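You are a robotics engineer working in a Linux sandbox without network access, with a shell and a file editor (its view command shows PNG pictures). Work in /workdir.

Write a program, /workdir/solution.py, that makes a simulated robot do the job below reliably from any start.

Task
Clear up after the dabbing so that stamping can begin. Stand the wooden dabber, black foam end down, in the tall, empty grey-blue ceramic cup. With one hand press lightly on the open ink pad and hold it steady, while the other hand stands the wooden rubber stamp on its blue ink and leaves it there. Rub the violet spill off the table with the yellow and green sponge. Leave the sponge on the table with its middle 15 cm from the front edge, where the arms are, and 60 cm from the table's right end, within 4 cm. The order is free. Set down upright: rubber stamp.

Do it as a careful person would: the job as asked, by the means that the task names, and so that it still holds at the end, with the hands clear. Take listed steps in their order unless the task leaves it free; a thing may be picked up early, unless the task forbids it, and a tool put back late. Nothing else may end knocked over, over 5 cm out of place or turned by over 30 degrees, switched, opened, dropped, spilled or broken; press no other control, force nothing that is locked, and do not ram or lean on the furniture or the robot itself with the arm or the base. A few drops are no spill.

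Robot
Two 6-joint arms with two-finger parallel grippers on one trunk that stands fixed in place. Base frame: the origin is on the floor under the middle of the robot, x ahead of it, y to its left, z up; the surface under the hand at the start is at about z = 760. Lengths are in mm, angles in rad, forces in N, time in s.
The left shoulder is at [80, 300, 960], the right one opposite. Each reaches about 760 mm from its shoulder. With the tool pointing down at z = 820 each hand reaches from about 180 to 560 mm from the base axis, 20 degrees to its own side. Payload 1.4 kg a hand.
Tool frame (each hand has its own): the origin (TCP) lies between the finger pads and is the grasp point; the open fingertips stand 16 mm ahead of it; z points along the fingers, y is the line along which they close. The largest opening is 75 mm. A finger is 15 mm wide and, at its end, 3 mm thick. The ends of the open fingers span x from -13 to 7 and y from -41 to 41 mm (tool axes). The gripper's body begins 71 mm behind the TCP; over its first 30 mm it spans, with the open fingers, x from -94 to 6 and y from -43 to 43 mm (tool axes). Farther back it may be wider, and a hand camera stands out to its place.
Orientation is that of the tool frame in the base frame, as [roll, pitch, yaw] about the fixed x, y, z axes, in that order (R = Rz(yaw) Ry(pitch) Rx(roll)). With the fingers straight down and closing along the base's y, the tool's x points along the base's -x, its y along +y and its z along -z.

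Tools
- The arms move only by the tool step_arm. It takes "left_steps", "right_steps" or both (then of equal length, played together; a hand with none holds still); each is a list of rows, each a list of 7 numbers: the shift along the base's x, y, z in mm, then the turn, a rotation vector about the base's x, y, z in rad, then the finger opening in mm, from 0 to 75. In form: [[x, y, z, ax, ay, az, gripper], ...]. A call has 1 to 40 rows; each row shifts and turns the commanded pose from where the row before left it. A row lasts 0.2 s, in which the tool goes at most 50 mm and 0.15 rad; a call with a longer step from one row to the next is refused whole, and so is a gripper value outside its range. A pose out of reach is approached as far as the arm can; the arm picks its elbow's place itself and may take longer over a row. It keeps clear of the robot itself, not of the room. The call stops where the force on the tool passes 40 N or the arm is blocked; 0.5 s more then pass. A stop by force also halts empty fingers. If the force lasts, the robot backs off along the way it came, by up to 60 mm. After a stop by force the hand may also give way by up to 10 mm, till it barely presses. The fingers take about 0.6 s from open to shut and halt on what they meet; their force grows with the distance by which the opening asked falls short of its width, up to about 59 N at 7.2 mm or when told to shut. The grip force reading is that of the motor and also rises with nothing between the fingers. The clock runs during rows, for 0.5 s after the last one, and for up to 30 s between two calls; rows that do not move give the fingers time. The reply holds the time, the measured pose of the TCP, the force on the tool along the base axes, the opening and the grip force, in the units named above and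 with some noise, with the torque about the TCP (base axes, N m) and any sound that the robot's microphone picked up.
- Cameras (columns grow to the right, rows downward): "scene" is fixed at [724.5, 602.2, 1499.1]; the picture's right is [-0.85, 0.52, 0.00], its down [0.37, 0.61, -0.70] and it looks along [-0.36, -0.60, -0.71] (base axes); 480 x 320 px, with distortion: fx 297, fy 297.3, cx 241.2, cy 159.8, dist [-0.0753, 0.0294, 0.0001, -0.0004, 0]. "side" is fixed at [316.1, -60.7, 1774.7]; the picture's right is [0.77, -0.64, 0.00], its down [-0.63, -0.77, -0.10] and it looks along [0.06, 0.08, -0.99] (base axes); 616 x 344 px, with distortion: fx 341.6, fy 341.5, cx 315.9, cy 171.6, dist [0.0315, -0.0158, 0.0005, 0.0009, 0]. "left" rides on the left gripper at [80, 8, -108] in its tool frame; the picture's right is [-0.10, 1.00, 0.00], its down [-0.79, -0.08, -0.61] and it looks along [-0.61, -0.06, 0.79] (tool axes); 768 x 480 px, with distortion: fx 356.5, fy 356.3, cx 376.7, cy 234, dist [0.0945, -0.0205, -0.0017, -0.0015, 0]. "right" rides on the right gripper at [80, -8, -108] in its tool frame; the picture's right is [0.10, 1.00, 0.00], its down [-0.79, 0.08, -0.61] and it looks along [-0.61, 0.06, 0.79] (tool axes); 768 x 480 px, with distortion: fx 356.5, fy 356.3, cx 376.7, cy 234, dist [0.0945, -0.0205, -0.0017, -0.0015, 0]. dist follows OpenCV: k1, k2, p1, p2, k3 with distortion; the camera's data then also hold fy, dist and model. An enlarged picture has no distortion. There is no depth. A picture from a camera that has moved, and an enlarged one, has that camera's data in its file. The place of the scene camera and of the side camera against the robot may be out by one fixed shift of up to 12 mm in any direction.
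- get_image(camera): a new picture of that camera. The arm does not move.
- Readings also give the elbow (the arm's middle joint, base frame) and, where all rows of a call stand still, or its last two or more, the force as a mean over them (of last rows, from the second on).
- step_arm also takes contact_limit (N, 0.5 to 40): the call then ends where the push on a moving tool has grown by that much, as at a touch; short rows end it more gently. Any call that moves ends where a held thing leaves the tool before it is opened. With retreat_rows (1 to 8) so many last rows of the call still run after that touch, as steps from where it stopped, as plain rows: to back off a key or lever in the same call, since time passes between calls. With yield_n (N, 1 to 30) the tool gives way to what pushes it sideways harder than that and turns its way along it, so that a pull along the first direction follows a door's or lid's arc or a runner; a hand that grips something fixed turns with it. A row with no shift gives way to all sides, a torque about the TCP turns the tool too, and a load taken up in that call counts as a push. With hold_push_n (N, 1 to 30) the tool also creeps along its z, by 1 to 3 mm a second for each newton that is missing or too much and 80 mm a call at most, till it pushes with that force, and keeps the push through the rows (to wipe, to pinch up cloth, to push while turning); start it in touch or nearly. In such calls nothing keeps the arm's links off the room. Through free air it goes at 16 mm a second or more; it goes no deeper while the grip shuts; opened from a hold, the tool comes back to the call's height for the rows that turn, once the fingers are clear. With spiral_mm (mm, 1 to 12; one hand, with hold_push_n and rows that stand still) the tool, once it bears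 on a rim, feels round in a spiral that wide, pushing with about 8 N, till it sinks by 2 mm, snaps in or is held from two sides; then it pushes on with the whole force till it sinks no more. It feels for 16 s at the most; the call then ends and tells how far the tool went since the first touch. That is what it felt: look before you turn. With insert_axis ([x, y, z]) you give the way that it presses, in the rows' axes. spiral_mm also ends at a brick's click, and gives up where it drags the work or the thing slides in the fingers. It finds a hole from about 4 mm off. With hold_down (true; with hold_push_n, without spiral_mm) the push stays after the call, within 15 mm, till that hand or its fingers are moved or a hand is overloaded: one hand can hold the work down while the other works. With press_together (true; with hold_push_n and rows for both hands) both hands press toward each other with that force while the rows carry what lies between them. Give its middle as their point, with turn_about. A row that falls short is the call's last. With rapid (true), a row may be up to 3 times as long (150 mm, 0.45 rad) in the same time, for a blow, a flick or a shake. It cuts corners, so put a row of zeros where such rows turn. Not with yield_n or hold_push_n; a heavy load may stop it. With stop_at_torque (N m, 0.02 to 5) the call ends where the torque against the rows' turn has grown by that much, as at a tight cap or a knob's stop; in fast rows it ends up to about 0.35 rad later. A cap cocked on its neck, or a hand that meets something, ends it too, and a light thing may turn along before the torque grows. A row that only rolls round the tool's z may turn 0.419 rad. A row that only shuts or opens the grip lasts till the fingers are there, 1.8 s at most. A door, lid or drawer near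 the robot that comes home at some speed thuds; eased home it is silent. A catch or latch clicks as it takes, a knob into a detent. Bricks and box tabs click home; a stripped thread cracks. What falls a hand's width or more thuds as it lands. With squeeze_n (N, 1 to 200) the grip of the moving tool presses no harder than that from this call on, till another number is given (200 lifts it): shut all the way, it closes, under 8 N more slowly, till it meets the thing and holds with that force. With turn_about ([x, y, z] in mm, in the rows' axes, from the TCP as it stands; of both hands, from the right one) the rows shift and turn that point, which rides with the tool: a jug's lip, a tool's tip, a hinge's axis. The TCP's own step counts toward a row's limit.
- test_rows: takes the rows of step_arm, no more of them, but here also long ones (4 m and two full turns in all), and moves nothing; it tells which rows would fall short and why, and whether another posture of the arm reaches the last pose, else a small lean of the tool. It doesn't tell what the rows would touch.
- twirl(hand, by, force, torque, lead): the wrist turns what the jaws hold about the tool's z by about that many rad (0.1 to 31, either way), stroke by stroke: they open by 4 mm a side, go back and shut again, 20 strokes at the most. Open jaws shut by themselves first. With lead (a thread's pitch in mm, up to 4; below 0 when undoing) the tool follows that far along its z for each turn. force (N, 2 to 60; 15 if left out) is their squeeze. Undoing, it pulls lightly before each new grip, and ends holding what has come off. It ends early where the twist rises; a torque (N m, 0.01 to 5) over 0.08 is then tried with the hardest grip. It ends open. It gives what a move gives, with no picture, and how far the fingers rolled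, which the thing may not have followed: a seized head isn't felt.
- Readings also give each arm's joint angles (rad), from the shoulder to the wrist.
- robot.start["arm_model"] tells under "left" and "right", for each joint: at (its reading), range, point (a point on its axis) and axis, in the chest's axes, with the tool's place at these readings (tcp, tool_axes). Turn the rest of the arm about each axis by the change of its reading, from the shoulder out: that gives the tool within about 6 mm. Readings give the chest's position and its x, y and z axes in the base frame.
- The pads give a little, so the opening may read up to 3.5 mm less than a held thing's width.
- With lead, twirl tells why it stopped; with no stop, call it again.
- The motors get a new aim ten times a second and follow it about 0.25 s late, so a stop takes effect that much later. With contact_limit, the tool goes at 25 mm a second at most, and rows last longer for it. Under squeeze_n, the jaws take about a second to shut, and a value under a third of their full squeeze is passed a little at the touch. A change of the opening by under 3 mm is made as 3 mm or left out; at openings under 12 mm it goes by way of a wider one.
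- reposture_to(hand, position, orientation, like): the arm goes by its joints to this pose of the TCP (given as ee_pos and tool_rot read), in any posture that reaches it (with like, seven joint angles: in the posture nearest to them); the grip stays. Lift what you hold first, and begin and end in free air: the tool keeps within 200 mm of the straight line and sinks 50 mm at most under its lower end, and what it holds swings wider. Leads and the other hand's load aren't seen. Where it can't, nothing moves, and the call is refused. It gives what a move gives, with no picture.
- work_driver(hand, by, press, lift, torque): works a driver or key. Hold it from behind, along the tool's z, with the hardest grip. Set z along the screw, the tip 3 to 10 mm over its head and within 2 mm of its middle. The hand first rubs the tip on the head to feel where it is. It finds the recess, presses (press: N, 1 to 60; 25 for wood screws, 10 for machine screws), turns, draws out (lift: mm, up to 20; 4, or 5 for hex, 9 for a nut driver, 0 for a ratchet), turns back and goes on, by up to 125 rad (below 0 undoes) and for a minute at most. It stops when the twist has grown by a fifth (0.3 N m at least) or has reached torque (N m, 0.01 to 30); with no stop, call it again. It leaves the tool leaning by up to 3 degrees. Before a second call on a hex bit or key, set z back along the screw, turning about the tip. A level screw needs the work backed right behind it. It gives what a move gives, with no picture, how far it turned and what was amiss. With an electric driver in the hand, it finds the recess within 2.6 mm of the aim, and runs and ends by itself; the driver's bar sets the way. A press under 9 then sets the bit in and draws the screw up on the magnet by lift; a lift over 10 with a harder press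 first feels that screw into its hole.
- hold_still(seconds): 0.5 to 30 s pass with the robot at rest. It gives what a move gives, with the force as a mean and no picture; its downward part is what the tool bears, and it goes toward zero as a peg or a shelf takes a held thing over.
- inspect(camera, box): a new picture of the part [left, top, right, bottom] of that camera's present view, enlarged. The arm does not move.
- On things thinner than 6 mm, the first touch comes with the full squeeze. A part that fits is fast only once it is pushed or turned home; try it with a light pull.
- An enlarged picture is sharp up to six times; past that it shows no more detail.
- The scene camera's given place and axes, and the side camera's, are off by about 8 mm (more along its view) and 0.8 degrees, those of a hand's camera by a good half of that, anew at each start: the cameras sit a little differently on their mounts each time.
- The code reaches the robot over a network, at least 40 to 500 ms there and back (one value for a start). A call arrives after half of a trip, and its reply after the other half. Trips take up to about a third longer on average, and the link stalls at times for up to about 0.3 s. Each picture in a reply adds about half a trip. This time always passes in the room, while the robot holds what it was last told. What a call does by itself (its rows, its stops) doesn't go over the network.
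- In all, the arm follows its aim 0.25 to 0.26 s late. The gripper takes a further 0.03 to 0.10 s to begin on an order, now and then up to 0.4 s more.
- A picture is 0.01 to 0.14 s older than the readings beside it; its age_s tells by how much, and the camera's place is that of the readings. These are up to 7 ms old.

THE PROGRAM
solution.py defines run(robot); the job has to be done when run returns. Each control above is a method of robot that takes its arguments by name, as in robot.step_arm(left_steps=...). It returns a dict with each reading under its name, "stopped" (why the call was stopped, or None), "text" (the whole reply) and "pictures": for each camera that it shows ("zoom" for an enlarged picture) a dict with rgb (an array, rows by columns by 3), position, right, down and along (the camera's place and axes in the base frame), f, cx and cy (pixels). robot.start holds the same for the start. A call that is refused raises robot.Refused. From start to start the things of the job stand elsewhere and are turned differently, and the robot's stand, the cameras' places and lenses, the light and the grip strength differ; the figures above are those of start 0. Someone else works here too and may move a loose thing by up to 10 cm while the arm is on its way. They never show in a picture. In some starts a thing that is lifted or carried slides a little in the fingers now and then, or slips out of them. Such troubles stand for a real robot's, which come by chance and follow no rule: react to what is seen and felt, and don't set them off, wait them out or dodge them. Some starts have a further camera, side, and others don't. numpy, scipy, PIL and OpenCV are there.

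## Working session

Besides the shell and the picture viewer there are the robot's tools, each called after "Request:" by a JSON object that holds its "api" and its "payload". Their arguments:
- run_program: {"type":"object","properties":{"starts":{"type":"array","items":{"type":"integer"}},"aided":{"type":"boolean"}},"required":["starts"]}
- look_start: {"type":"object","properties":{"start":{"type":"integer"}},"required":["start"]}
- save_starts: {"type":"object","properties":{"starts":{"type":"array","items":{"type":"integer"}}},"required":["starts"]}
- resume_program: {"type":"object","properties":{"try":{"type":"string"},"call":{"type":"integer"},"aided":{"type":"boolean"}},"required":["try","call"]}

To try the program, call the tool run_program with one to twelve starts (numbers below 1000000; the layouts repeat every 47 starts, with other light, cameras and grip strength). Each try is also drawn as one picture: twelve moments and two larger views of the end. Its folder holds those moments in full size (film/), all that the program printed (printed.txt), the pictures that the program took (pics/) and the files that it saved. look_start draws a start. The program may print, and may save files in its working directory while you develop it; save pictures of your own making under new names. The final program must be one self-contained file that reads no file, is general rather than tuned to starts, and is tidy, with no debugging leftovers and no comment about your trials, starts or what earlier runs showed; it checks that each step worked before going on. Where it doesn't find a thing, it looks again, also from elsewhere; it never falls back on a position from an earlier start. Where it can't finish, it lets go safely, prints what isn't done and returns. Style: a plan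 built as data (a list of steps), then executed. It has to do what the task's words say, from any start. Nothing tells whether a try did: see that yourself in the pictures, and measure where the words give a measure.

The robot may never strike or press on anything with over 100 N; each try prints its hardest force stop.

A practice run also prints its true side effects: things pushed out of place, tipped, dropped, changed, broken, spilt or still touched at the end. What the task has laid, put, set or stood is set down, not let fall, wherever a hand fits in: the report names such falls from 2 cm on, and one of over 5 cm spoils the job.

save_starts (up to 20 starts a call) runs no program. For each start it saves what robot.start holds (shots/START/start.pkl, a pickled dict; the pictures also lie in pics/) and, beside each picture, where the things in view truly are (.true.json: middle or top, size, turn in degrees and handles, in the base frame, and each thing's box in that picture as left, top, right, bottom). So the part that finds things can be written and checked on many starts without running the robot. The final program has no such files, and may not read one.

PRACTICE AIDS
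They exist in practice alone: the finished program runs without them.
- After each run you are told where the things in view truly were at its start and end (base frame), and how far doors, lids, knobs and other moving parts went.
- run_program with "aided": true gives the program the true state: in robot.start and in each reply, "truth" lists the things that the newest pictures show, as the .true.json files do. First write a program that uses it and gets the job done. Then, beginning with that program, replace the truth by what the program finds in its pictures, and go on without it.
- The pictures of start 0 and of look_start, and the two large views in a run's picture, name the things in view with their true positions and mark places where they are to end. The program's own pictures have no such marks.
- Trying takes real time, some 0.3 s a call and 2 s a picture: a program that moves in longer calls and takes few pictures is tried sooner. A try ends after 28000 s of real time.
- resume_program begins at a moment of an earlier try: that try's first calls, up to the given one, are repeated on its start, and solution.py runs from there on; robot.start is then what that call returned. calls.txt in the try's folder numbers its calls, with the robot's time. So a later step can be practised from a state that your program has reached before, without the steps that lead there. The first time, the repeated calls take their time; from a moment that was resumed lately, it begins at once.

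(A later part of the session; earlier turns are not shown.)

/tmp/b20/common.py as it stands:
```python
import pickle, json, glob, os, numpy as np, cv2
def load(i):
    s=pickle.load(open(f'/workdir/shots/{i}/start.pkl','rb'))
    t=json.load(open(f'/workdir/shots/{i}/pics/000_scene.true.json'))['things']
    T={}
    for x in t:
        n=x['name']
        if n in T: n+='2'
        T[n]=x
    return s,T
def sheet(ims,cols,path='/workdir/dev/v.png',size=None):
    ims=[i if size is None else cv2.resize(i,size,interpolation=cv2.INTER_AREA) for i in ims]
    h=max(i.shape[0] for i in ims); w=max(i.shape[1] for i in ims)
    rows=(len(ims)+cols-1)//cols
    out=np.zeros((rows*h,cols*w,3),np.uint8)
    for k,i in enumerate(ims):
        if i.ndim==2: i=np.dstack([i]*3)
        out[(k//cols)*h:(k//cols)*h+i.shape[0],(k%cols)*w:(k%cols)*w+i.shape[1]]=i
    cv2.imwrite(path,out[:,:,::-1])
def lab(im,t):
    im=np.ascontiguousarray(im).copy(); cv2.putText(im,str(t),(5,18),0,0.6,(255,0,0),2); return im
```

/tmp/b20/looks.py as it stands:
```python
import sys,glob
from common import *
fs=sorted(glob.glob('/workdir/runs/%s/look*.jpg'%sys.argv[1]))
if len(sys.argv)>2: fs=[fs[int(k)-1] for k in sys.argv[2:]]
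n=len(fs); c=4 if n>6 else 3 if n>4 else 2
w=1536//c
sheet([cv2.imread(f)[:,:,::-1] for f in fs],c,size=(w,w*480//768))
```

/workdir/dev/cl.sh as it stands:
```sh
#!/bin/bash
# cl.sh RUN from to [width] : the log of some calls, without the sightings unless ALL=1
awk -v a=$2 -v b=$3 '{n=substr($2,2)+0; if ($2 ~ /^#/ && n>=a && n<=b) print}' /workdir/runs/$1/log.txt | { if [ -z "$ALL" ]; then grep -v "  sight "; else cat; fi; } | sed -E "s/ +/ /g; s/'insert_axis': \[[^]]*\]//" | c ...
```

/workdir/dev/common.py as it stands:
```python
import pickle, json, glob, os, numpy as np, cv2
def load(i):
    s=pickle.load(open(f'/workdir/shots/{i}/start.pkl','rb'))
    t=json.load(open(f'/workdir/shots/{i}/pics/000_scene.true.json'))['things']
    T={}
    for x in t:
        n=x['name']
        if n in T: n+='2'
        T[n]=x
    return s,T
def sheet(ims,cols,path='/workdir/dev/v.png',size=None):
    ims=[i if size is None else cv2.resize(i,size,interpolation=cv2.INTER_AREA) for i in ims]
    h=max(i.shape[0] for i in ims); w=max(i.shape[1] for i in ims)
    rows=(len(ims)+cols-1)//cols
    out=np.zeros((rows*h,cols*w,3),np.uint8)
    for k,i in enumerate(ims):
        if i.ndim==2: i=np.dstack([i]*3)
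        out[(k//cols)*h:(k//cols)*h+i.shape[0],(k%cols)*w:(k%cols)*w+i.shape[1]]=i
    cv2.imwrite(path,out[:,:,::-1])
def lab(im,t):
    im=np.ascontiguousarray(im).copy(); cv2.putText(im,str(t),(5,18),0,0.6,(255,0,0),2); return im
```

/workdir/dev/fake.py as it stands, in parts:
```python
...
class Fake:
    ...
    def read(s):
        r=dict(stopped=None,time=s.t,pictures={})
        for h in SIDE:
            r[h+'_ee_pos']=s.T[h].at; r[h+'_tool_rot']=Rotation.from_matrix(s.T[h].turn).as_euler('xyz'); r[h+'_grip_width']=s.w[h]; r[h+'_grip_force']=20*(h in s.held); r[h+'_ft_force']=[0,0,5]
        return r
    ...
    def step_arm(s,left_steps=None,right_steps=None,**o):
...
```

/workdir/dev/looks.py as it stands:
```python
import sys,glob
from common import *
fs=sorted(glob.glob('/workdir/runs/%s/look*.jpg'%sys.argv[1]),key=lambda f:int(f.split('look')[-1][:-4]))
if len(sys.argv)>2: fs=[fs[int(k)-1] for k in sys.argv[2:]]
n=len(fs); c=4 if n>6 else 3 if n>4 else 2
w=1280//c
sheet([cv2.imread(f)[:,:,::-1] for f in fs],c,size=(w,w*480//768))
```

```bash
cd /workdir/dev; ./cl.sh 037_start300048 118 140 260; echo ....; ./cl.sh 037_start300048 195 216 260
```

```text
 191.6 #118 r 6 [35.6 37.2 -0.6] -> [477.8 -76.9 796. ] F [-5.6 -4.7 2.5] w 25.7 16.6 
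 193.5 #119 r 5 [-22.8 31.5 -7.3] -> [467.1 -50.3 796.8] F [-2.1 -5. 5.1] w 25.7 16.4 
 194.7 #120 r 2 [-10.7 4.3 -1.3] -> [463.9 -45.2 795.5] F [5.3 0.9 4.4] w 25.9 16.5 
 196.0 #121 r 2 [ 2.5 -15.2 -0.1] -> [463.9 -49.7 795.1] F [4.2 3.8 3.8] w 25.9 16.9 
 198.0 #122 r 6 [17.8 7.4 30.1] -> [469.4 -41.9 812.6] F [-4.7 -3.7 -0.1] w 25.7 15.9 
 199.4 #123 r 3 [-5.6 -7.9 22.3] -> [463. -51.1 824.3] F [ 6.3 5.7 -1.3] w 25.7 15.0 
 199.4 #124 look 16 right None 0.00 cam [0.5 0.4 0.2] [-0.5 1. -1.1 2.1 -0. -0.3] load 0.32 at [-5.5 -0. 26.8] axis [ 8.8 0. -99.6] err [-3.4 4.6 8.8]
 204.3 #125 r 16 [ 27.8 -208.3 5.3] -> [ 493.6 -257.2 842.6] F [-0.2 0.7 2.5] w 25.7 15.1 
 205.3 #126 r 1 [ -2.8 -2.2 -13. ] -> [ 489.8 -259.4 829.4] F [2.2 0.4 0.2] w 25.7 15.4 
 205.3 #127 look 17 right None 0.00 cam [0.2 0.2 0.1] [-0.5 1. -1.1 2.1 -0. -0.3] load 0.32 at [-5.5 -0. 26.8] axis [ 8.8 0. -99.6] err [-2.4 -2. 4.7]
 207.4 #128 r 3 [ 1.4 0.3 -25.5] -> [ 491.5 -259.2 803.7] F [0.8 0. 1.6] w 25.7 14.9 
 210.9 #129 r 13 [0. 0. 0.] -> [ 492.5 -259.3 794.7] F [-2.8 -0.9 4.5] w 25.7 17.0 {'hold_push_n': 2.2, } 
 212.9 #130 NOTE moved sponge [-1. 0. -3.] to [ 490. -259. 776.] tilt None
 212.9 #130 r 4 [0. 0. 0.] -> [ 492.1 -259.3 796.2] F [-0.9 -0.6 1. ] w 74.6 0.1 
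 214.6 #131 NOTE moved sponge [1. 0. 2.] to [ 491. -259. 778.] tilt None
 214.6 #131 r 4 [-0.2 -0. 39.7] -> [ 486.7 -260.9 814.1] F [-0.6 -0.3 -1.4] w 74.6 0.1 
 216.0 #132 NOTE moved sponge [18. 4. -2.] to [ 509. -255. 776.] tilt None
 216.0 #132 r 3 [ 5.2 1.6 21.8] -> [ 492.3 -259.3 836.9] F [ 2. 0.6 -0.9] w 74.6 0.0 
 221.7 #133 r 24 [-228.7 -69.1 130.7] -> [ 265.6 -327.8 973.9] F [-2.8 1.5 -1.8] w 74.6 0.0 
 221.7 #135 NOTE stains scene [0, 80, 47380]
 221.7 #137 NOTE stains side [0, 640, 47676]
 227.5 #138 l 14 [ 121.8 -386.7 -88.3] -> [380.2 -55.3 890.7] F [-1. 1.2 0.1] w 74.9 0.2 
 227.5 #139 look 18 left None 0.00 cam [-1.9 0.6 -0.1] [-0.4 -0.1 -0.1 -0. -1. 1.7] 
 227.5 #139 NOTE stains left [0, 0, 42536]
 231.9 #140 l 14 [-119.4 387.6 78.6] -> [262.1 327.6 968.4] F [ 1.5 -1.4 0.7] w 74.9 0.0 
....
 333.9 #195 look 32 right None 0.00 cam [-0.1 2.8 0.3] [-0.9 0.9 -0.8 2.3 -0.2 -0.1] 
 336.6 #196 r 6 [ 3.1 -6.9 -42.4] -> [ 508.8 -250.3 787.5] F [3.9 1. 0.8] w 74.9 0.1 
 340.4 #197 r 5 [0. 0. 0.] -> [ 509. -250.5 787.6] F [-0.4 0.2 0.9] w 25.9 16.3 {'squeeze_n': 35} 
 342.1 #198 r 4 [-0.2 -0. 39.8] -> [ 502. -251.6 812.1] F [ 6.7 1. -2.8] w 25.7 15.2 
 343.3 #199 r 2 [ 6.8 1.1 15.3] -> [ 509.1 -250.9 828.1] F [ 7.8 2.6 -1.4] w 25.7 15.1 
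 343.3 #200 look 33 right None 0.00 cam [-0.1 2.6 0.3] [-0.9 0.9 -0.8 2.3 -0.2 -0.1] load 0.36 at [ 4.6 -0. 23.6] axis [-26.2 0. -96.5] err [-6.1 -3.2 4.7]
 345.0 #201 r 1 [-15.9 -5.7 -0.9] -> [ 495.9 -255.2 829.7] F [ 5.7 1.5 -1.1] w 25.7 15.3 
 345.0 #202 look 34 right None 0.00 cam [-0.1 2.4 0.3] [-0.9 0.9 -0.8 2.3 -0.2 -0.1] load 0.37 at [ 4.6 -0. 23.6] axis [-26.2 0. -96.5] err [-6.3 -3.5 4.4]
 346.6 #203 r 1 [-2.8 -1.2 -2.5] -> [ 493.2 -255.3 828.2] F [-0.4 1.3 0.1] w 25.7 15.4 
 348.1 #204 r 3 [ 0.1 -1.1 -26.8] -> [ 497.4 -255.2 813.3] F [-0.9 0.2 1.3] w 25.7 14.8 
 349.4 #205 r 2 [ -4.1 -1.2 -11.9] -> [ 491.8 -257.6 799.8] F [-0.4 -0.3 1.9] w 25.7 14.8 
 352.8 #206 r 13 [0. 0. 0.] -> [ 493.2 -257.2 788.9] F [-0.9 0. 3.7] w 25.9 16.1 {'hold_push_n': 2.2, } 
 355.1 #207 NOTE moved sponge [ 0. 0. -2.] to [ 493. -262. 776.] tilt None
 355.1 #207 r 4 [0. 0. 0.] -> [ 492.8 -256.6 790.7] F [-1. -0.5 -1.3] w 74.4 0.0 
 356.7 #208 NOTE moved sponge [-2. 0. 1.] to [ 491. -262. 777.] tilt None
 356.7 #208 r 4 [-0.2 -0. 39.8] -> [ 487.4 -258.2 806.4] F [-2.4 0.3 -1.6] w 74.4 0.0 
 358.3 #209 NOTE moved sponge [10. 2. 17.] to [ 501. -260. 794.] tilt None
 358.3 #209 r 3 [ 5.2 1.6 24.1] -> [ 492.2 -258.3 831.3] F [-4.3 -0.5 -2.3] w 74.4 0.0 
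 361.8 #210 NOTE moved sponge [-5. 15. 68.] to [ 496. -245. 862.] tilt None
 361.8 #210 r 13 [ 3. 9.7 52.7] -> [ 498.1 -250.3 896.1] F [-7.9 -0.8 -0.7] w 74.4 0.1 
 362.8 #211 NOTE moved sponge [-4. 2. -9.] to [ 492. -243. 853.] tilt None
 362.8 #211 r 1 [ -2.9 1.7 -12.1] -> [ 495.6 -247.5 885.7] F [ 3. -0.3 2.5] w 74.4 0.1 
 362.8 #212 look 35 right sponge 0.73 cam [ 0.3 0.9 -3.9] [-0.8 1.3 -0.6 2.3 -0.4 0. ] 
 362.8 #212 NOTE sponge [-3.8 26.8 16. ] [ 486.9 -263.3 760. ] 6.20097677714911
 362.8 #212 NOTE TRY
 367.9 #213 NOTE moved sponge [ 32. 54. -76.] to [ 524. -189. 776.] tilt None
 367.9 #213 r 13 [-15.7 -0.5 5.3] -> [ 479. -250.1 881.4] F [5.8 1.3 0.7] w 74.4 0.1 
 367.9 #214 look 36 right sponge 0.89 cam [0. 0.2 1.2] [-0.9 1.1 -0.8 2.3 -0.4 -0.1] 
 370.5 #215 r 2 [34.5 40.9 2.7] -> [ 514.3 -208.5 891.9] F [1.5 0.3 0.6] w 74.4 0.0 
 370.5 #216 look 37 right sponge 0.96 cam [0.6 1. 2.5] [-0.8 1. -1. 2.2 -0.2 -0.2] 
```

```bash
cd /workdir/dev; python3 looks.py 037_start300048 15 16 17 32 33 35; ls /workdir/runs/037_start300048 /workdir/runs/037_start300048/film; ./cl.sh 037_start300048 85 104 260
```

```text
/workdir/runs/037_start300048:
calls.txt
film
film.png
log.txt
look01.jpg
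look02.jpg
look03.jpg
look04.jpg
look05.jpg
look06.jpg
look07.jpg
look08.jpg
look09.jpg
look10.jpg
look11.jpg
look12.jpg
look13.jpg
look14.jpg
look15.jpg
look16.jpg
look17.jpg
look18.jpg
look19.jpg
look20.jpg
look21.jpg
look22.jpg
look23.jpg
look24.jpg
look25.jpg
look26.jpg
look27.jpg
look28.jpg
look29.jpg
look30.jpg
look31.jpg
look32.jpg
look33.jpg
look34.jpg
look35.jpg
look36.jpg
look37.jpg
look38.jpg
look39.jpg
look40.jpg
look41.jpg
look42.jpg
pics
printed.txt
solution.py
stains.png

/workdir/runs/037_start300048/film:
00_0s.png
01_14s.png
02_37s.png
03_61s.png
04_83s.png
05_108s.png
06_140s.png
07_174s.png
08_216s.png
09_265s.png
10_334s.png
11_413s.png
 139.6 #85 r 4 [23.8 23.8 7.4] -> [455.2 -44.4 797.7] F [-4.4 -5.4 3.3] w 25.7 16.4 
 141.1 #86 r 3 [14.7 14.6 0.7] -> [462.1 -37.8 796.9] F [-8.6 -8.5 4.6] w 25.7 15.8 
 142.4 #87 r 2 [ 9. 9.3 -0.1] -> [472. -28.9 797.4] F [-6.8 -6.8 3.4] w 25.7 16.5 
 144.4 #88 r 6 [-35.6 -34.1 -8. ] -> [459.1 -39.5 795.6] F [5.4 2.9 3. ] w 25.9 16.5 
 146.1 #89 r 4 [-19.7 -20.5 0. ] -> [442.4 -56.7 795.8] F [5.9 3.3 3.6] w 25.9 17.1 
 147.5 #90 r 3 [ 7. -20.9 0. ] -> [443.7 -70.8 794.5] F [2.5 4.8 3.8] w 25.9 16.8 
 148.9 #91 r 3 [24.1 11.3 6.6] -> [449.7 -72.6 795.3] F [-5.3 -1.6 4.2] w 25.9 16.5 
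 150.4 #92 r 3 [15.6 11.3 2.6] -> [455.6 -68.8 795.2] F [-7. -4. 4.4] w 25.9 16.7 
 151.6 #93 r 2 [10.7 8.2 0. ] -> [466.7 -62.7 795.9] F [-6.5 -3.4 3.1] w 25.9 16.6 
 153.2 #94 r 4 [19.8 22. -0.4] -> [491.1 -44.4 796.9] F [-6.5 -5.9 3.2] w 25.7 16.1 
 154.7 #95 r 3 [-17.9 17.8 -7. ] -> [486.1 -37.3 795.2] F [ 2.7 -0.3 4.2] w 25.9 16.2 
 155.9 #96 r 2 [-11.2 9.1 -1.8] -> [480.9 -31.2 794.9] F [ 1.9 -3.2 6.5] w 25.9 16.4 
 157.6 #97 r 4 [-21.7 18.2 0. ] -> [462.9 -10.8 796.1] F [6.4 2.5 4.1] w 25.9 16.0 
 159.2 #98 r 4 [-22.3 -20.4 0. ] -> [448.8 -16.2 797.2] F [6.8 1.4 4.1] w 25.9 16.1 
 160.5 #99 r 2 [ -7.3 -13.1 0. ] -> [440.7 -22.4 797.2] F [8.1 5.8 2.6] w 25.7 16.3 
 162.1 #100 r 4 [-18.8 -27.7 0. ] -> [421.2 -39.6 796.4] F [6.1 6. 2.3] w 25.9 16.2 
 163.3 #101 r 2 [ 0.6 -9.3 0. ] -> [418.8 -45.3 795.5] F [2.6 4.2 3.1] w 25.9 16.8 
 164.8 #102 r 3 [ 16.7 -18.8 0. ] -> [428.1 -59. 792.6] F [0.9 5.1 5.1] w 25.9 17.2 
 166.6 #103 r 5 [ 18.3 -39.1 0. ] -> [ 443.7 -102. 791.9] F [1.6 6. 4. ] w 25.9 17.2 
 168.6 #104 r 6 [33.2 33.5 9.1] -> [456.3 -93.9 795.2] F [-4.9 -3.8 3.7] w 25.9 16.3 
```

View /workdir/dev/v.png

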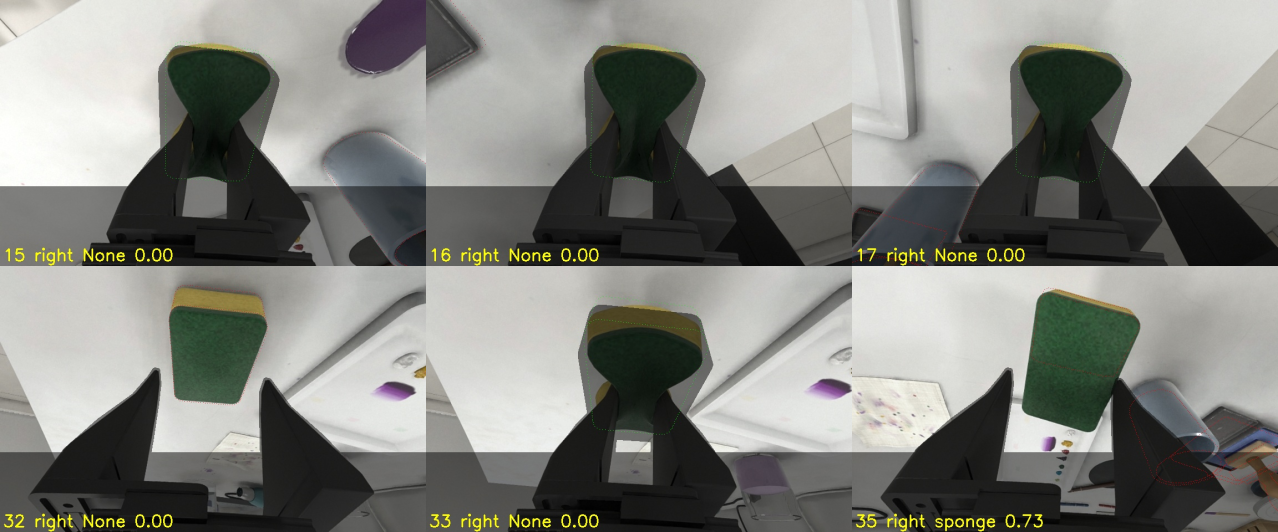

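```bash
cd /workdir/dev; cat > rel.py <<'EOF'
import re,glob,sys
n=0
for f in sorted(glob.glob('/workdir/runs/0[23]*_start*/log.txt')):
    L=open(f).read().split('\n')
    calls={}
    moved={}
    for l in L:
        m=re.match(r'\s*([\d.]+) #(\d+)\s+([lr])\s+(\d+) \[(.*?)\] -> \[(.*?)\] F \[(.*?)\] w\s+([\d.]+)\s+([\d.-]+)',l)
        if m: calls[int(m[2])]=(m[3],float(m[8]),float(m[9]),l)
        m=re.match(r'\s*([\d.]+) #(\d+)\s+NOTE moved sponge \[(.*?)\]',l)
        if m: moved[int(m[2])]=[float(x) for x in m[3].split()]
    if not moved: continue
    ks=sorted(calls)
    for a,b in zip(ks,ks[1:]):
        if calls[a][0]==calls[b][0] and 17<calls[a][1]<30 and calls[a][2]>8 and calls[a][2]<22 and calls[b][1]>73:
            n+=1
            mv=[(k,moved[k]) for k in range(b,b+5) if k in moved and max(map(abs,moved[k]))>3]
            if mv: print(f.split('/')[3],b,mv)
print(n)
EOF
python3 rel.py; ls /workdir/runs | cut -c1-3 | uniq -c | tr '\n' ' '
```

```text
023_start22 153 [(153, [-1.0, 0.0, -4.0]), (154, [-4.0, 0.0, 0.0])]
024_start109 158 [(159, [-4.0, 0.0, 0.0])]
024_start109 238 [(239, [-4.0, -1.0, 0.0])]
025_start118 219 [(220, [-4.0, -1.0, 0.0])]
030_start140 127 [(128, [-4.0, 0.0, 0.0])]
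032_start130 94 [(95, [-5.0, 0.0, 0.0])]
036_start135 69 [(70, [-4.0, 0.0, 0.0])]
037_start300048 130 [(132, [18.0, 4.0, -2.0])]
037_start300048 207 [(209, [10.0, 2.0, 17.0]), (210, [-5.0, 15.0, 68.0]), (211, [-4.0, 2.0, -9.0])]
82
      1 004       1 005       1 006       3 007       1 008       1 009       1 010       2 011       1 012       1 013       4 014       2 015       1 016       4 017       8 018       1 019       1 020       1 021       4 023      12 024       5 025       1 026       8 027       1 028       1 029      10 030       6 031       3 032       4 033      10 034       4 035       8 036      12 037 
```

```bash
cd /workdir/dev; cat devsol.py; cat p5_eyes.py
```

```text
import sys; sys.path.insert(0,'/workdir/dev')
import p7_job, traceback
from p7_job import *
import devlog
def run(robot):
    robot=devlog.Spy(robot,globals()); devlog.attach(globals(),robot)
    Job.note=lambda s,*a: (setattr(robot,'job',s),robot.say('NOTE',*a))
    if 'plan' in robot.cfg: p7_job.PLAN[:]=[getattr(p7_job,n) for n in robot.cfg['plan']]
    try: p7_job.run(robot)
    except Exception as e:
        robot.say(traceback.format_exc()); print('CRASH',repr(e)[:150],traceback.extract_tb(e.__traceback__)[-1][:3])
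from p4_rig import *


# ---------------------------------------------------------------- looking

WORK_AREA = np.array([500.0, 0.0, TABLE_Z])
# Where the left hand goes to look over the table, the right one opposite: x, y, heading and tilt.
SCAN = [(300, 100, -40, 0), (450, 80, -20, 15), (450, 330, 0, 15), (280, 400, 30, 0)]
ALIKE = [{"dabber", "stamp"}, {"cup", "pad"}]


class Eyes:
    """The cameras: they keep the belief up to date."""

    def __init__(self, robot, belief, arms):
        self.robot, self.belief, self.arms = robot, belief, arms
        pictures = robot.start["pictures"]
        self.fixed = [camera for camera in ("scene", "side") if camera in pictures]
        self.mount = {hand: measure_mount(View(hand, pictures[hand]), arms.reading(hand), arms.width(hand))
                      for hand in SIDE}
        self.looked_from = {hand: arms.reading(hand) for hand in SIDE}

    def prepared(self, view):
        """Corrects a view's camera, and marks what the arms cover."""
        self.belief.correct(view)
        for hand in SIDE:
            if hand != view.camera:
                for middle, radius in zip(*self.arms.balls(hand)):
                    if (middle - view.eye.at) @ view.eye.turn[:, 2] > 50:
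                        cv2.circle(view.open, np.round(view.project(middle)).astype(int).tolist(),
                                   int((radius + 4) * view.scale(middle)), 0.0, -1)
        return view

    def view(self, camera):
        view = View(camera, self.robot.get_image(camera=camera)["pictures"][camera])
        if camera in SIDE:
            tool, before = self.arms.reading(camera), self.looked_from[camera]
            self.belief.moved(camera, min(1.5, 0.05 + norm(tool.at - before.at) / 300
                                          + norm(spin_between(tool.turn, before.turn)) / 0.8))
            self.looked_from[camera] = tool
            view.eye, view.carrier, view.mount = tool * self.mount[camera], tool, self.mount[camera]
            hide(view, finger_parts(self.arms.width(camera)), tool)
            view.open[int(0.7 * view.size[1]):] = 0
        return self.prepared(view)

    def zoom(self, whole, point):
        half = max(110 * whole.scale(point), 20)
        middle = np.clip(whole.project(point), half, whole.size - half)
        reply = self.robot.inspect(camera=whole.camera, box=[int(b) for b in (*(middle - half), *(middle + half))])
        return self.prepared(View(whole.camera, reply["pictures"]["zoom"], whole.white))

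    def sight(self, view, name):
        """Looks for a thing at its expected place, leaving out where others cover it or blend with it."""
        whole, away = view.open.copy(), norm(self.belief.middle(name) - view.eye.at)
        for other, pose in self.arms.standing([name, *self.belief.lost]).items():
            offset = self.belief.middle(other) - view.eye.at
            covers = other != "pad" and norm(offset) < away
            if offset @ view.eye.turn[:, 2] > 60 and (covers or {name, other} in ALIKE):
                hide(view, SHAPES[other], pose, 2)
        seen = self.belief.sight(view, name)
        view.open = whole
        return seen

    def support(self, point):
        """How high the pad, if it lies there, holds up a thing."""
        x, y, _ = self.belief.things["pad"].inverse()(point)
        return INK[2] if abs(x) < 55 and -72 < y < 0 else 0.0

    def clashes(self, name):
        """Whether a thing would stand inside another one."""
        points = self.belief.things[name](shape_points(name)) + 6 * UP
        others = self.arms.standing([name, *self.belief.lost])
        return any((distance_to(other, pose, points) < -3).mean() > 0.1 for other, pose in others.items())

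    def search(self, view, name, around, radius, rests, enlarge=False):
        """Searches a view for a thing whose place is not known; tells how well it was seen."""
        for overlap, pose in candidates(view, name, around, radius, rests, 3):
            if overlap < 0.3:
                break
            middle = pose(MIDDLE[name])
            if name not in ("pad", "cup") and "pad" in self.belief.things:
                lifted = (view.eye.at - middle) * INK[2] / (view.eye.at - middle)[2]
                pose = pose.shifted(lifted * (self.support(middle + lifted) > 0))
            closer = self.zoom(view, middle) if enlarge else view
            before = deepcopy(self.belief)
            self.belief.put(name, pose, 25)
            seen = self.sight(closer, name)
            if seen and not self.clashes(name):
                return seen
            self.belief.restore(before)
            self.belief.correct(view)
        return 0.0

    def scan(self):
        """Views of the whole table from the free hands, taken one by one as they are asked for."""
        for hand in [hand for hand in SIDE if hand not in self.arms.held]:
            for x, y, heading, tilt in SCAN:
                self.arms.travel(hand, Pose([x, y * SIDE[hand], 970], aimed(rad(heading) * SIDE[hand], rad(tilt))), 25)
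                yield self.look(hand)[0]
            self.arms.park(hand)

    def survey(self, names, scan=True):
        """Finds things with the fixed cameras, else with those of the hands; gives those that were not found."""
        missing = list(names)
        for whole in chain(map(self.view, self.fixed), self.scan() if scan else ()):
            fixed = whole.camera in self.fixed
            for name in names if fixed else list(missing):
                known = name in self.belief.things
                found = known and name not in self.belief.lost and self.sight(whole, name)
                if not found and name in missing:
                    found = self.search(whole, name, WORK_AREA, 560, RESTS[name][:None if known else 1], fixed)
                if found and name in missing:
                    missing.remove(name)
                self.belief.correct(whole)
            if not missing and whole.camera not in self.fixed[:-1]:
                break
        return missing

    def check_load(self, view):
        """Measures how a thing sits in the fingers, and marks what it covers."""
        hand = view.camera
        name, grip = self.arms.held[hand]
        parts, tool = SHAPES[name], self.arms.tool(hand)
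        pose = tool * grip
        effect = np.kron(np.eye(2), tool.turn)
        effect[:3, 3:] = np.cross(tool.turn.T, pose(MIDDLE[name]) - tool.at).T
        loose = effect @ np.diag([3, 1, 3, 0.04, 0.2, 0.04]) ** 2 @ effect.T + np.diag([0.5, 0.5, 4] + [0.01] * 3) ** 2
        along = np.append(pose(MIDDLE[name]) - view.eye.at, np.zeros(3)) * 0.05
        apparent = loose + np.outer(along, along)
        fits = []
        for swing in (0, -0.25, 0.25):
            start = pose.swung(tool.turn[:, 1] * swing, tool.at)
            change, _, fit = fit_outline(view, parts, start, apparent, reaches=(24, 16, 10, 6, 4, 3, 3))
            change = loose @ np.linalg.solve(apparent, change)
            fits.append((agreement(view, parts, fit)[0] - 0.1 * abs(swing),
                         start.swung(change[3:], start(MIDDLE[name])).shifted(change[:3])))
        score, pose = max(fits, key=lambda item: item[0])
        self.last_load = score, pose
        if score > np.clip(agreement(view, parts, tool * grip)[0] + 0.15, 0.6, 0.8):
            self.arms.held[hand] = name, tool.inverse() * pose
        hide(view, parts, tool * self.arms.held[hand][1])

    def look(self, hand, name=None):
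        """Takes in all that a hand's camera shows; gives the view and how well it shows the named thing."""
        view, seen = self.view(hand), 0.0
        if hand in self.arms.held:
            self.check_load(view)
        for other, pose in self.arms.standing([name, *self.belief.lost]).items():
            offset = self.belief.middle(other) - view.eye.at
            ahead = norm(offset) < 520 and offset @ view.eye.turn[:, 2] > 80
            if ahead and agreement(view, SHAPES[other], pose)[1] > 0.6:
                self.sight(view, other)
        if name:
            around = on_table(self.belief.middle(name)).at
            seen = (self.sight(view, name) or self.search(view, name, around, 145, RESTS[name][:1])
                    or self.search(view, name, around, 145, RESTS[name][1:]))
        return view, seen

    def unmoved(self, hand, name):
        """Looks once more with a hand's camera, else with the fixed ones: is a thing still where it was?"""
        before, views = self.belief.middle(name), []
        for view in chain([self.look(hand)[0]], map(self.view, self.fixed)):
            if self.sight(view, name):
                break
            views.append(view)
        else:
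            for view in reversed(views):
                if self.search(view, name, on_table(before).at, 145, RESTS[name], view.camera != hand):
                    break
        return norm(self.belief.middle(name) - before) < 15

    def lookout(self, hand, points, near=None, avoid=(), but=(), steep=0.6):
        """A pose from which a hand's camera sees some points well, if possible close to another pose."""
        middle, mount = points.mean(0), self.mount[hand]
        toward = bearing(middle - arm_base(hand))
        turns = [aimed(toward + rad(heading), rad(tilt))
                 for heading in range(-60, 61, 20) for tilt in range(-10, 61, 12)]
        if near is not None:
            turns += [near.turn @ spin([0, rad(less), 0]) for less in (0, 10, 20, 30)]
        sights = np.array([away * spin([-rad(side), 0, 0]) @ spin([0, -rad(up), 0]) @ UP
                           for away in (170, 215, 265, 320) for side in (-20, 0, 20) for up in (13, 20, 26)])
        turns = np.array(turns)[:, None]
        tools = Pose.row([Pose(middle - (turns @ (sights + mount.at)[..., None])[..., 0], turns)])
        local = tools.inverse()(points) - mount.at
        up, side = np.arctan2(-local[..., 0], local[..., 2]), np.arctan2(local[..., 1], local[..., 2])
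        shown = ramp(up, rad(3), rad(8)) * ramp(up, rad(40), rad(30)) * ramp(np.abs(side), rad(42), rad(34))
        low = tools.at[:, 2] < TABLE_Z + 70
        ease = np.where((shown.mean(1) > 0.4) & ~low, 1.0, 0.0)
        ease[ease > 0] = self.arms.ease(hand, tools[ease > 0], self.arms.opening[hand])
        if not ease.any():
            raise Setback(f"the {hand} hand cannot get a view")
        tools, shown, ease = tools[ease > 0], shown[ease > 0], ease[ease > 0]
        eyes = tools(mount.at)
        rays = points[:, None] + (eyes[:, None, None] - points[:, None]) * np.linspace(0.05, 0.7, 9)[:, None]
        gaps = [distance_to(name, pose, rays) for name, pose in self.arms.standing(but).items()]
        if hand in self.arms.held:
            name, grip = self.arms.held[hand]
            gaps.append(distance_to(name, grip, (rays - tools.at[:, None, None]) @ tools.turn[:, None]))
        gaps.append(ball_gap(rays.reshape(-1, 1, 3), np.zeros(1), self.arms.balls(OTHER[hand])).reshape(rays.shape[:3]))
        shown = shown * ramp(np.min(gaps, (0, 3)), 2, 12)
        for name, pose in self.arms.standing([*but, "pad"]).items():
            shown *= 0.7 + 0.3 * ramp(distance_to(name, pose, 2 * points[:, None] - rays).min(2), 2, 12)
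        away = norm(eyes - middle, axis=1)
        from_above = ramp((eyes[:, 2] - middle[2]) / away, steep - 0.4, steep)
        score = 3 * shown.mean(1) + 1.5 * ease + 1.5 * from_above - away / 400
        if near is not None:
            score -= 0.7 * norm(spin_between(tools.turn, near.turn), axis=1) + norm(tools.at - near.at, axis=1) / 300
        for pose in avoid:
            score -= ramp(norm(eyes - pose(mount.at), axis=1), 160, 40)
        return tools[int(np.argmax(score))]

    def locate(self, hand, name, near=None):
        """Brings a hand's camera to a thing and measures its place, from several sides if need be."""
        tried = []
        for attempt in range(4):
            before = self.belief.middle(name)
            points = self.belief.things[name](shape_points(name, 12))
            tried.append(self.lookout(hand, points, None if attempt > 1 else near, tried, [name]))
            self.arms.travel(hand, tried[-1])
            seen = self.look(hand, name)[1]
            shift = self.belief.middle(name) - before
            if seen and norm(shift) > 45:
                tried, near = [], None if near is None else near.shifted(shift)
            elif seen > 0.4:
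                return
            elif attempt > 0:
                self.arms.park(hand)
                self.survey([name], scan=attempt > 1)
        raise Setback(f"the {name} is not seen")

    def find(self, name):
        """Makes sure that a thing's place is known."""
        if name in self.belief.lost and self.survey([name], scan=False):
            place = self.belief.middle(name)
            self.locate(min(SIDE, key=lambda hand: norm(place - arm_base(hand))), name)
```

```bash
cd /workdir/dev; R=/workdir/runs/037_start300048; ls $R/pics | grep -E "^(19[5-9]|20|21[0-6]|12[4-9]|13)" | grep png | tr '\n' ' '; grep -nE "^ *(129|130|131|132|206|207|208|209|210|211|212|213)\b" $R/calls.txt | cut -c1-200
```

```text
198_left.png 201_left.png 129:129 210.9 s step_arm
130:130 212.9 s step_arm
131:131 214.6 s step_arm
132:132 216.0 s step_arm
206:206 352.8 s step_arm
207:207 355.1 s step_arm
208:208 356.7 s step_arm
209:209 358.3 s step_arm
210:210 361.8 s step_arm
211:211 362.8 s step_arm
212:212 363.2 s get_image
213:213 367.9 s step_arm
```

View /workdir/runs/037_start300048/look35.jpg

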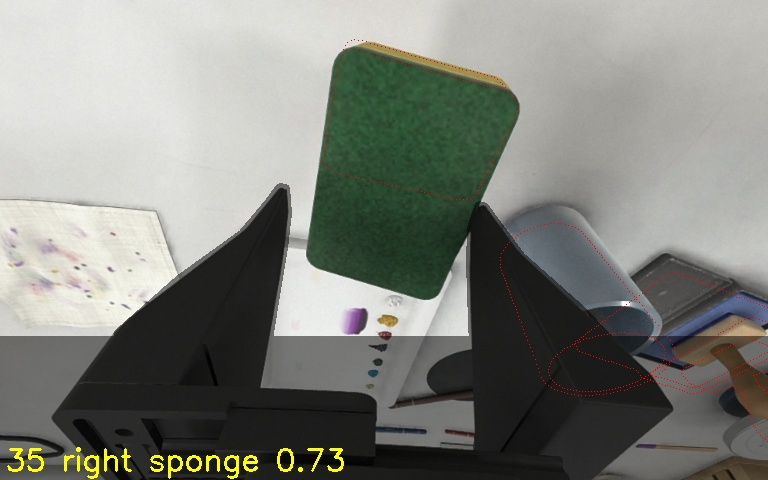

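```bash
cd /workdir; cat > dev/exp_rel.py <<'EOF'
import numpy as np, cv2
def sp(r):
    for t in r.get('truth',[]):
        if 'sponge' in t.get('name',''): return {k:(np.round(v,1).tolist() if not isinstance(v,(str,dict)) else v) for k,v in t.items() if k not in('name','box','boxes','handles')}
def run(robot):
    n=[0]
    def show(tag,r,pic=True):
        if pic:
            r=robot.get_image(camera='right'); n[0]+=1
            cv2.imwrite('e%02d.jpg'%n[0],r['pictures']['right']['rgb'][:,:,::-1])
        print(tag,np.round(r['right_ee_pos'],1),np.round(r['right_tool_rot'],2),r['right_grip_width'],r['right_grip_force'],sp(r))
    show('start',robot.start)
    for w in (38,50,63,75):
        show('open %d'%w,robot.step_arm(right_steps=[[0]*6+[w]]))
    for k in range(2):
        show('rise',robot.step_arm(right_steps=[[0,0,5,0,0,0,75]]*4))
    show('rise2',robot.step_arm(right_steps=[[1.7,.5,8,0,0,0,75]]*3))
    show('rise3',robot.step_arm(right_steps=[[0,0,8,0,0,0,75]]*3))
EOF
cp dev/exp_rel.py solution.py
```

```text
(no output)
```

Request:
{"api": "resume_program", "payload": {"try": "037_start300048", "call": 206, "aided": true}}

```text
start 300048: the program crashed; ended at 353 s after 1 calls; force stops 0; side effects: sponge is still touched; picture: runs/038_start300048/film.png
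truly, at the start (base frame, mm): varnish dabber middle [439.0, 257.0, 810.0], turned -12.0 degrees; brush pot middle [576.0, -99.0, 807.0], turned 2.0 degrees; rubber stamp middle [593.0, 351.0, 799.0], turned 142.0 degrees; ink pad middle [640.0, 63.0, 768.0], turned 167.0 degrees; ink pad top [648.0, 98.0, 774.0], turned 167.0 degrees; sponge middle [442.0, -217.0, 776.0]; craft table top [738.0, -50.0, 760.0], turned -90.0 degrees; paint rag middle [687.0, -466.0, 761.0], its own corners [[606.0, -399.0, 761.0], [625.0, -546.0, 763.0], [767.0, -531.0, 767.0], [754.0, -386.0, 762.0]], 100% lying open; yellow wide brush middle [710.0, 409.0, 765.0], turned 3.0 degrees; turntable plate middle [750.0, 280.0, 801.0], turned to -0.0 degrees (shut 0.0, open 360.0); paint palette middle [744.0, -247.0, 765.0], turned -89.0 degrees; painting turntable middle [750.0, 280.0, 776.0], turned -90.0 degrees; old silver disc middle [690.0, 530.0, 761.0], turned -78.0 degrees; yellow wide brush bristles middle [803.0, 414.0, 766.0], turned to 0.3 degrees (shut 0.0, open 65.0); rinse jar middle [820.0, -415.0, 805.0], turned -90.0 degrees
truly, at the end (base frame, mm): varnish dabber middle [583.0, -95.0, 816.0], turned -10.0 degrees; brush pot middle [577.0, -100.0, 807.0], turned 2.0 degrees; rubber stamp middle [648.0, 98.0, 813.0], turned 168.0 degrees; ink pad middle [641.0, 64.0, 768.0], turned 167.0 degrees; ink pad top [649.0, 99.0, 774.0], turned 167.0 degrees; sponge middle [493.0, -262.0, 778.0]; craft table top [738.0, -50.0, 760.0], turned -90.0 degrees; paint palette middle [744.0, -247.0, 765.0], turned -89.0 degrees; paint rag middle [687.0, -466.0, 761.0], its own corners [[606.0, -399.0, 761.0], [625.0, -546.0, 763.0], [767.0, -531.0, 767.0], [754.0, -386.0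, 762.0]], 100% lying open; half-painted disc middle [796.0, -69.0, 761.0], turned 12.0 degrees; rinse jar middle [820.0, -415.0, 805.0], turned -90.0 degrees; brown flat brush middle [840.0, -92.0, 765.0], turned 121.0 degrees; brown flat brush bristles middle [795.0, -18.0, 766.0], turned to 0.2 degrees (shut 0.0, open 65.0)
truly, parts that move: turntable plate turns from 0 (shut) to 360 (open) degrees: -0 at the start, -0 to -0 on the way, -0 at the end; yellow wide brush bristles turns from 0 (shut) to 65 (open) degrees: 0.3 at the start, 0.3 to 0.3 on the way, 0.3 at the end; brown flat brush bristles turns from 0 (shut) to 65 (open) degrees: 0.2 at the start, 0.2 to 0.2 on the way, 0.2 at the end
Traceback (most recent call last):
  File "solution.py", line 12, in run
    show('start',robot.start)
    ~~~~^^^^^^^^^^^^^^^^^^^^^
  File "solution.py", line 11, in show
    print(tag,np.round(r['right_ee_pos'],1),np.round(r['right_tool_rot'],2),r['right_grip_width'],r['right_grip_force'],sp(r))
                       ~^^^^^^^^^^^^^^^^
KeyError: 'right_ee_pos'
```

```bash
cd /workdir; python3 - <<'EOF'
s=open('dev/exp_rel.py').read()
s=s.replace("r=robot.get_image(camera='right'); n[0]+=1","p=robot.get_image(camera='right'); n[0]+=1; r=dict(r,truth=p.get('truth',[]))").replace("r['pictures']['right']","p['pictures']['right']")
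open('dev/exp_rel.py','w').write(s)
EOF
cp dev/exp_rel.py solution.py
```

```text
(no output)
```

Request:
{"api": "resume_program", "payload": {"try": "037_start300048", "call": 206, "aided": true}}

```text
start 300048: the program ran to its end; ended at 370 s after 17 calls; force stops 0; side effects: sponge is still touched; picture: runs/039_start300048/film.png
truly, at the start (base frame, mm): varnish dabber middle [439.0, 257.0, 810.0], turned -12.0 degrees; brush pot middle [576.0, -99.0, 807.0], turned 2.0 degrees; rubber stamp middle [593.0, 351.0, 799.0], turned 142.0 degrees; ink pad middle [640.0, 63.0, 768.0], turned 167.0 degrees; ink pad top [648.0, 98.0, 774.0], turned 167.0 degrees; sponge middle [442.0, -217.0, 776.0]; craft table top [738.0, -50.0, 760.0], turned -90.0 degrees; paint rag middle [687.0, -466.0, 761.0], its own corners [[606.0, -399.0, 761.0], [625.0, -546.0, 763.0], [767.0, -531.0, 767.0], [754.0, -386.0, 762.0]], 100% lying open; yellow wide brush middle [710.0, 409.0, 765.0], turned 3.0 degrees; turntable plate middle [750.0, 280.0, 801.0], turned to -0.0 degrees (shut 0.0, open 360.0); paint palette middle [744.0, -247.0, 765.0], turned -89.0 degrees; painting turntable middle [750.0, 280.0, 776.0], turned -90.0 degrees; old silver disc middle [690.0, 530.0, 761.0], turned -78.0 degrees; yellow wide brush bristles middle [803.0, 414.0, 766.0], turned to 0.3 degrees (shut 0.0, open 65.0); rinse jar middle [820.0, -415.0, 805.0], turned -90.0 degrees
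truly, at the end (base frame, mm): varnish dabber middle [583.0, -95.0, 816.0], turned -10.0 degrees; brush pot middle [577.0, -100.0, 807.0], turned 2.0 degrees; rubber stamp middle [648.0, 98.0, 813.0], turned 168.0 degrees; ink pad middle [641.0, 64.0, 768.0], turned 167.0 degrees; ink pad top [649.0, 99.0, 774.0], turned 167.0 degrees; sponge middle [500.0, -266.0, 816.0]; craft table top [738.0, -50.0, 760.0], turned -90.0 degrees; paint palette middle [744.0, -247.0, 765.0], turned -89.0 degrees; paint rag middle [687.0, -466.0, 761.0], its own corners [[606.0, -399.0, 761.0], [625.0, -546.0, 763.0], [767.0, -531.0, 767.0], [754.0, -386.0, 762.0]], 100% lying open; rinse jar middle [820.0, -415.0, 805.0], turned -90.0 degrees; half-painted disc middle [796.0, -69.0, 761.0], turned 12.0 degrees; brown flat brush middle [840.0, -92.0, 765.0], turned 121.0 degrees; brown flat brush bristles middle [795.0, -18.0, 766.0], turned to 0.2 degrees (shut 0.0, open 65.0)
truly, parts that move: turntable plate turns from 0 (shut) to 360 (open) degrees: -0 at the start, -0 to -0 on the way, -0 at the end; yellow wide brush bristles turns from 0 (shut) to 65 (open) degrees: 0.3 at the start, 0.3 to 0.3 on the way, 0.3 at the end; brown flat brush bristles turns from 0 (shut) to 65 (open) degrees: 0.2 at the start, 0.2 to 0.2 on the way, 0.2 at the end
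start [ 493.3 -257.2  788.9] [3.09 0.27 1.83] 25.9 15.8 {'centre': [493.0, -262.0, 778.0], 'corners': [[535.0, -292.0, 766.0], [513.0, -214.0, 766.0], [452.0, -232.0, 766.0], [472.0, -308.0, 766.0]], 'top_z': 795.0}
open 38 [ 492.6 -256.7  790.7] [3.09 0.27 1.83] 39.1 7.5 {'centre': [493.0, -262.0, 778.0], 'corners': [[535.0, -294.0, 766.0], [512.0, -212.0, 765.0], [451.0, -229.0, 765.0], [474.0, -311.0, 765.0]], 'top_z': 795.0}
open 50 [ 492.6 -256.7  790.7] [3.09 0.27 1.83] 48.7 5.9 {'centre': [493.0, -262.0, 778.0], 'corners': [[535.0, -295.0, 765.0], [511.0, -211.0, 766.0], [451.0, -228.0, 766.0], [475.0, -312.0, 765.0]], 'top_z': 795.0}
open 63 [ 492.7 -256.8  790.7] [3.09 0.27 1.83] 62.9 0.7 {'centre': [493.0, -262.0, 776.0], 'corners': [[534.0, -297.0, 789.0], [510.0, -211.0, 763.0], [452.0, -227.0, 789.0], [476.0, -313.0, 789.0]], 'top_z': 792.0}
open 75 [ 492.7 -256.9  790.6] [3.09 0.27 1.83] 74.9 0.0 {'centre': [493.0, -262.0, 776.0], 'corners': [[534.0, -297.0, 789.0], [510.0, -211.0, 777.0], [452.0, -227.0, 789.0], [476.0, -313.0, 789.0]], 'top_z': 792.0}
rise [ 488.1 -258.3  790.5] [3.12 0.26 1.84] 74.9 0.0 {'centre': [493.0, -262.0, 776.0], 'corners': [[534.0, -297.0, 789.0], [510.0, -211.0, 777.0], [452.0, -227.0, 789.0], [476.0, -313.0, 789.0]], 'top_z': 792.0}
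rise [ 486.8 -259.6  807. ] [3.13 0.26 1.84] 74.9 0.1 {'centre': [492.0, -262.0, 776.0], 'corners': [[533.0, -297.0, 763.0], [508.0, -211.0, 763.0], [450.0, -227.0, 789.0], [475.0, -313.0, 789.0]], 'top_z': 792.0}
rise2 [ 490.8 -256.8  830.3] [3.14 0.26 1.85] 74.9 0.0 {'centre': [502.0, -265.0, 789.0], 'corners': [[551.0, -291.0, 785.0], [511.0, -211.0, 787.0], [453.0, -240.0, 793.0], [493.0, -320.0, 791.0]], 'top_z': 814.0}
rise3 [ 490.1 -258.1  855.5] [3.13 0.26 1.85] 74.9 0.0 {'centre': [500.0, -265.0, 815.0], 'corners': [[549.0, -291.0, 809.0], [509.0, -211.0, 813.0], [451.0, -240.0, 821.0], [491.0, -320.0, 817.0]], 'top_z': 840.0}
```

```bash
cd /workdir/dev; python3 - <<'EOF'
from common import *
import glob
fs=sorted(glob.glob('/workdir/runs/039_start300048/e*.jpg'))
sheet([cv2.imread(f)[40:400,180:620,::-1] for f in fs],3,size=(440,360))
EOF
```

```text
(no output)
```

View /workdir/dev/v.png

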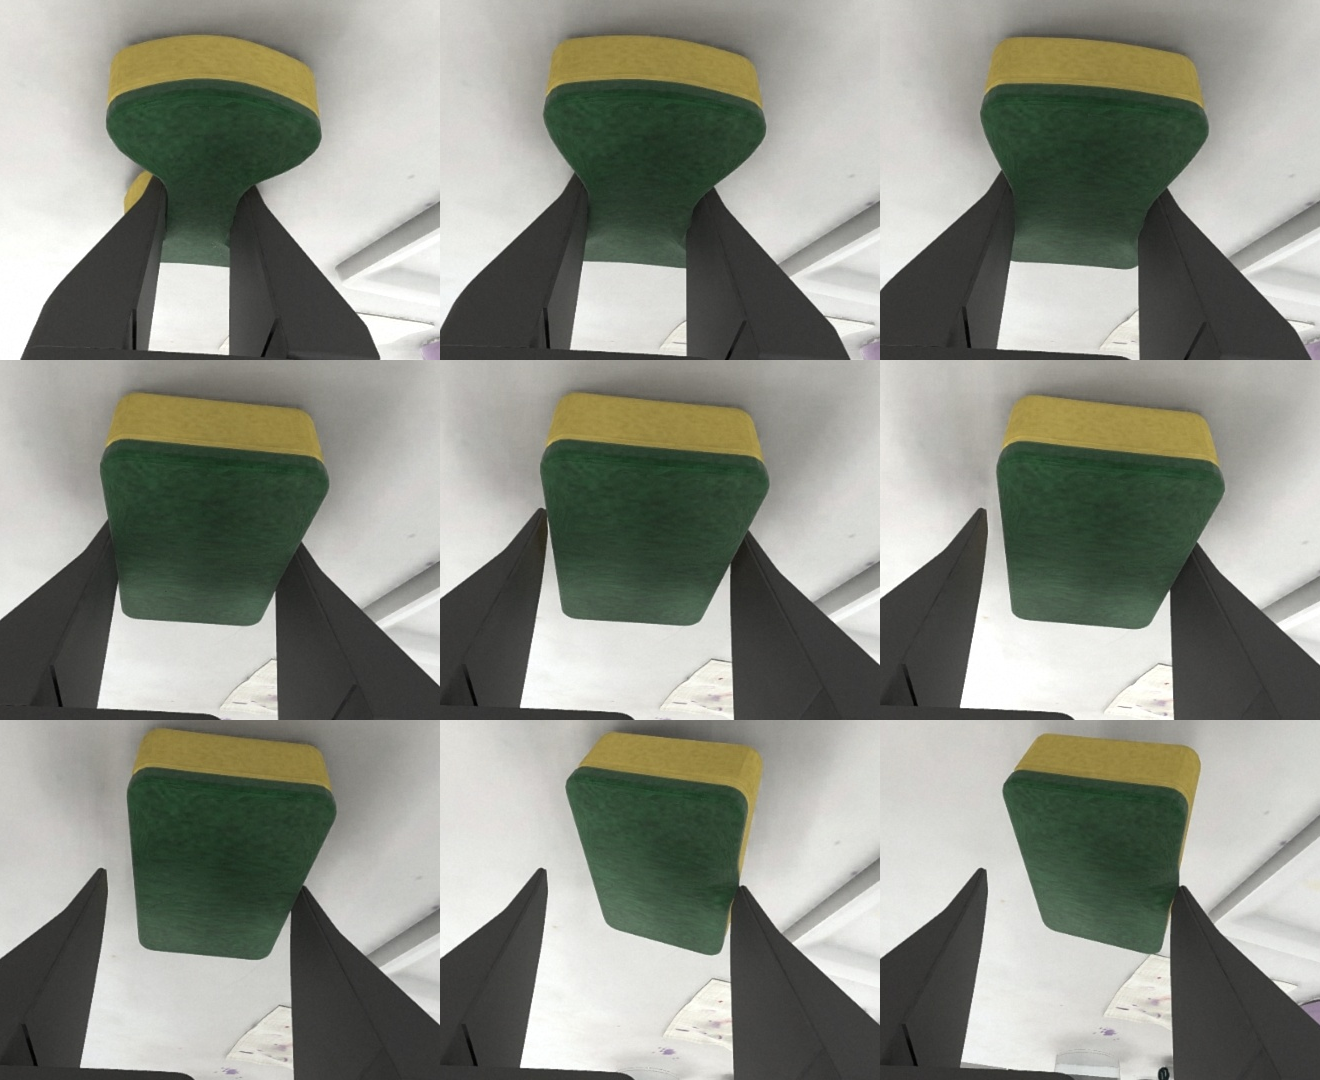

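```bash
cd /workdir; python3 - <<'EOF'
s=open('dev/exp_rel.py').read()
s=s[:s.index("    for w in (38")]+'''    z=robot.start['right_ee_pos'][2]
    for k in range(9):
        r=robot.step_arm(right_steps=[[0,0,4,0,0,0,24]]); show('up',r,False)
        if r['right_ee_pos'][2]>z+4: break
    show('held',r)
    show('open',robot.step_arm(right_steps=[[0]*6+[w] for w in (38,50,63,75)]))
    for k in range(4):
        show('rise',robot.step_arm(right_steps=[[0,0,10,0,0,0,75]]))
'''
s=s.replace("if k not in('name','box','boxes','handles')","if k in('centre',)")
open('dev/exp_rel.py','w').write(s)
EOF
cp dev/exp_rel.py solution.py; sed -n '/^def give/,$p' dev/p2_arm.py | head -40
```

```text
def give(hand, tool):
    """How the soft joints let the tool give way to a force, up to a factor."""
    levers = leverage(hand, tool)[:3]
    return (levers * SOFTNESS) @ levers.T


def sinking(hand, tool):
    """The shift, 1 mm deep, to command for a push straight down: the soft joints give way aslant."""
    way = give(hand, tool)[2]
    return -way / way[2]


def joint_slack(joints):
    return np.minimum(joints - JOINT_LOW, JOINT_HIGH - joints).min(1)


# ---------------------------------------------------------------- keeping clear

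@lru_cache(maxsize=None)
def gripper_balls(opening):
    """Balls (x, y, z, radius in the tool frame) that fill the gripper; the fingertips come first."""
    sections = [(13.5, (4.5, -3), 1.2, 2.5), (3, (3.5, -5, -13), 2, 3.5), (-12, (2, -12, -26), 4, 5),
                (-28, (-2, -20, -42), 7, 9), (-46, (-6, -30, -55, -78), 11, 13),
                (-62, (-8, -32, -56, -80), 13, 14)]
    balls = [(x, sign * (opening / 2 + out), z, radius)
             for z, xs, out, radius in sections for x in xs for sign in (-1, 1)]
    balls += [(x, y, -74, 17) for x in (-10, -44, -78) for y in (-27, 0, 27)]
    balls += [(-44, 0, z, 33) for z in (-105, -135, -170)] + [(-80, 0, -98, 20)]
    balls += [(x, 0, -116, 8) for x in (5, 25, 45, 62)] + [(85, 0, -114, 22)]
    return np.array(balls, float)


TIP_BALLS, FINGER_BALLS = 10, 22


def arm_balls(hand, joints, tools, opening):
    """The middles and radii of balls that fill an arm, for a row of joint angles and tool poses."""
    shoulder, elbow, wrist, motor = links_for(hand, joints)[1]
    own = gripper_balls(opening)
    links = [motor, wrist, elbow, (shoulder + elbow) / 2] + [wrist + (elbow - wrist) * s for s in (0.25, 0.5, 0.75)]
```

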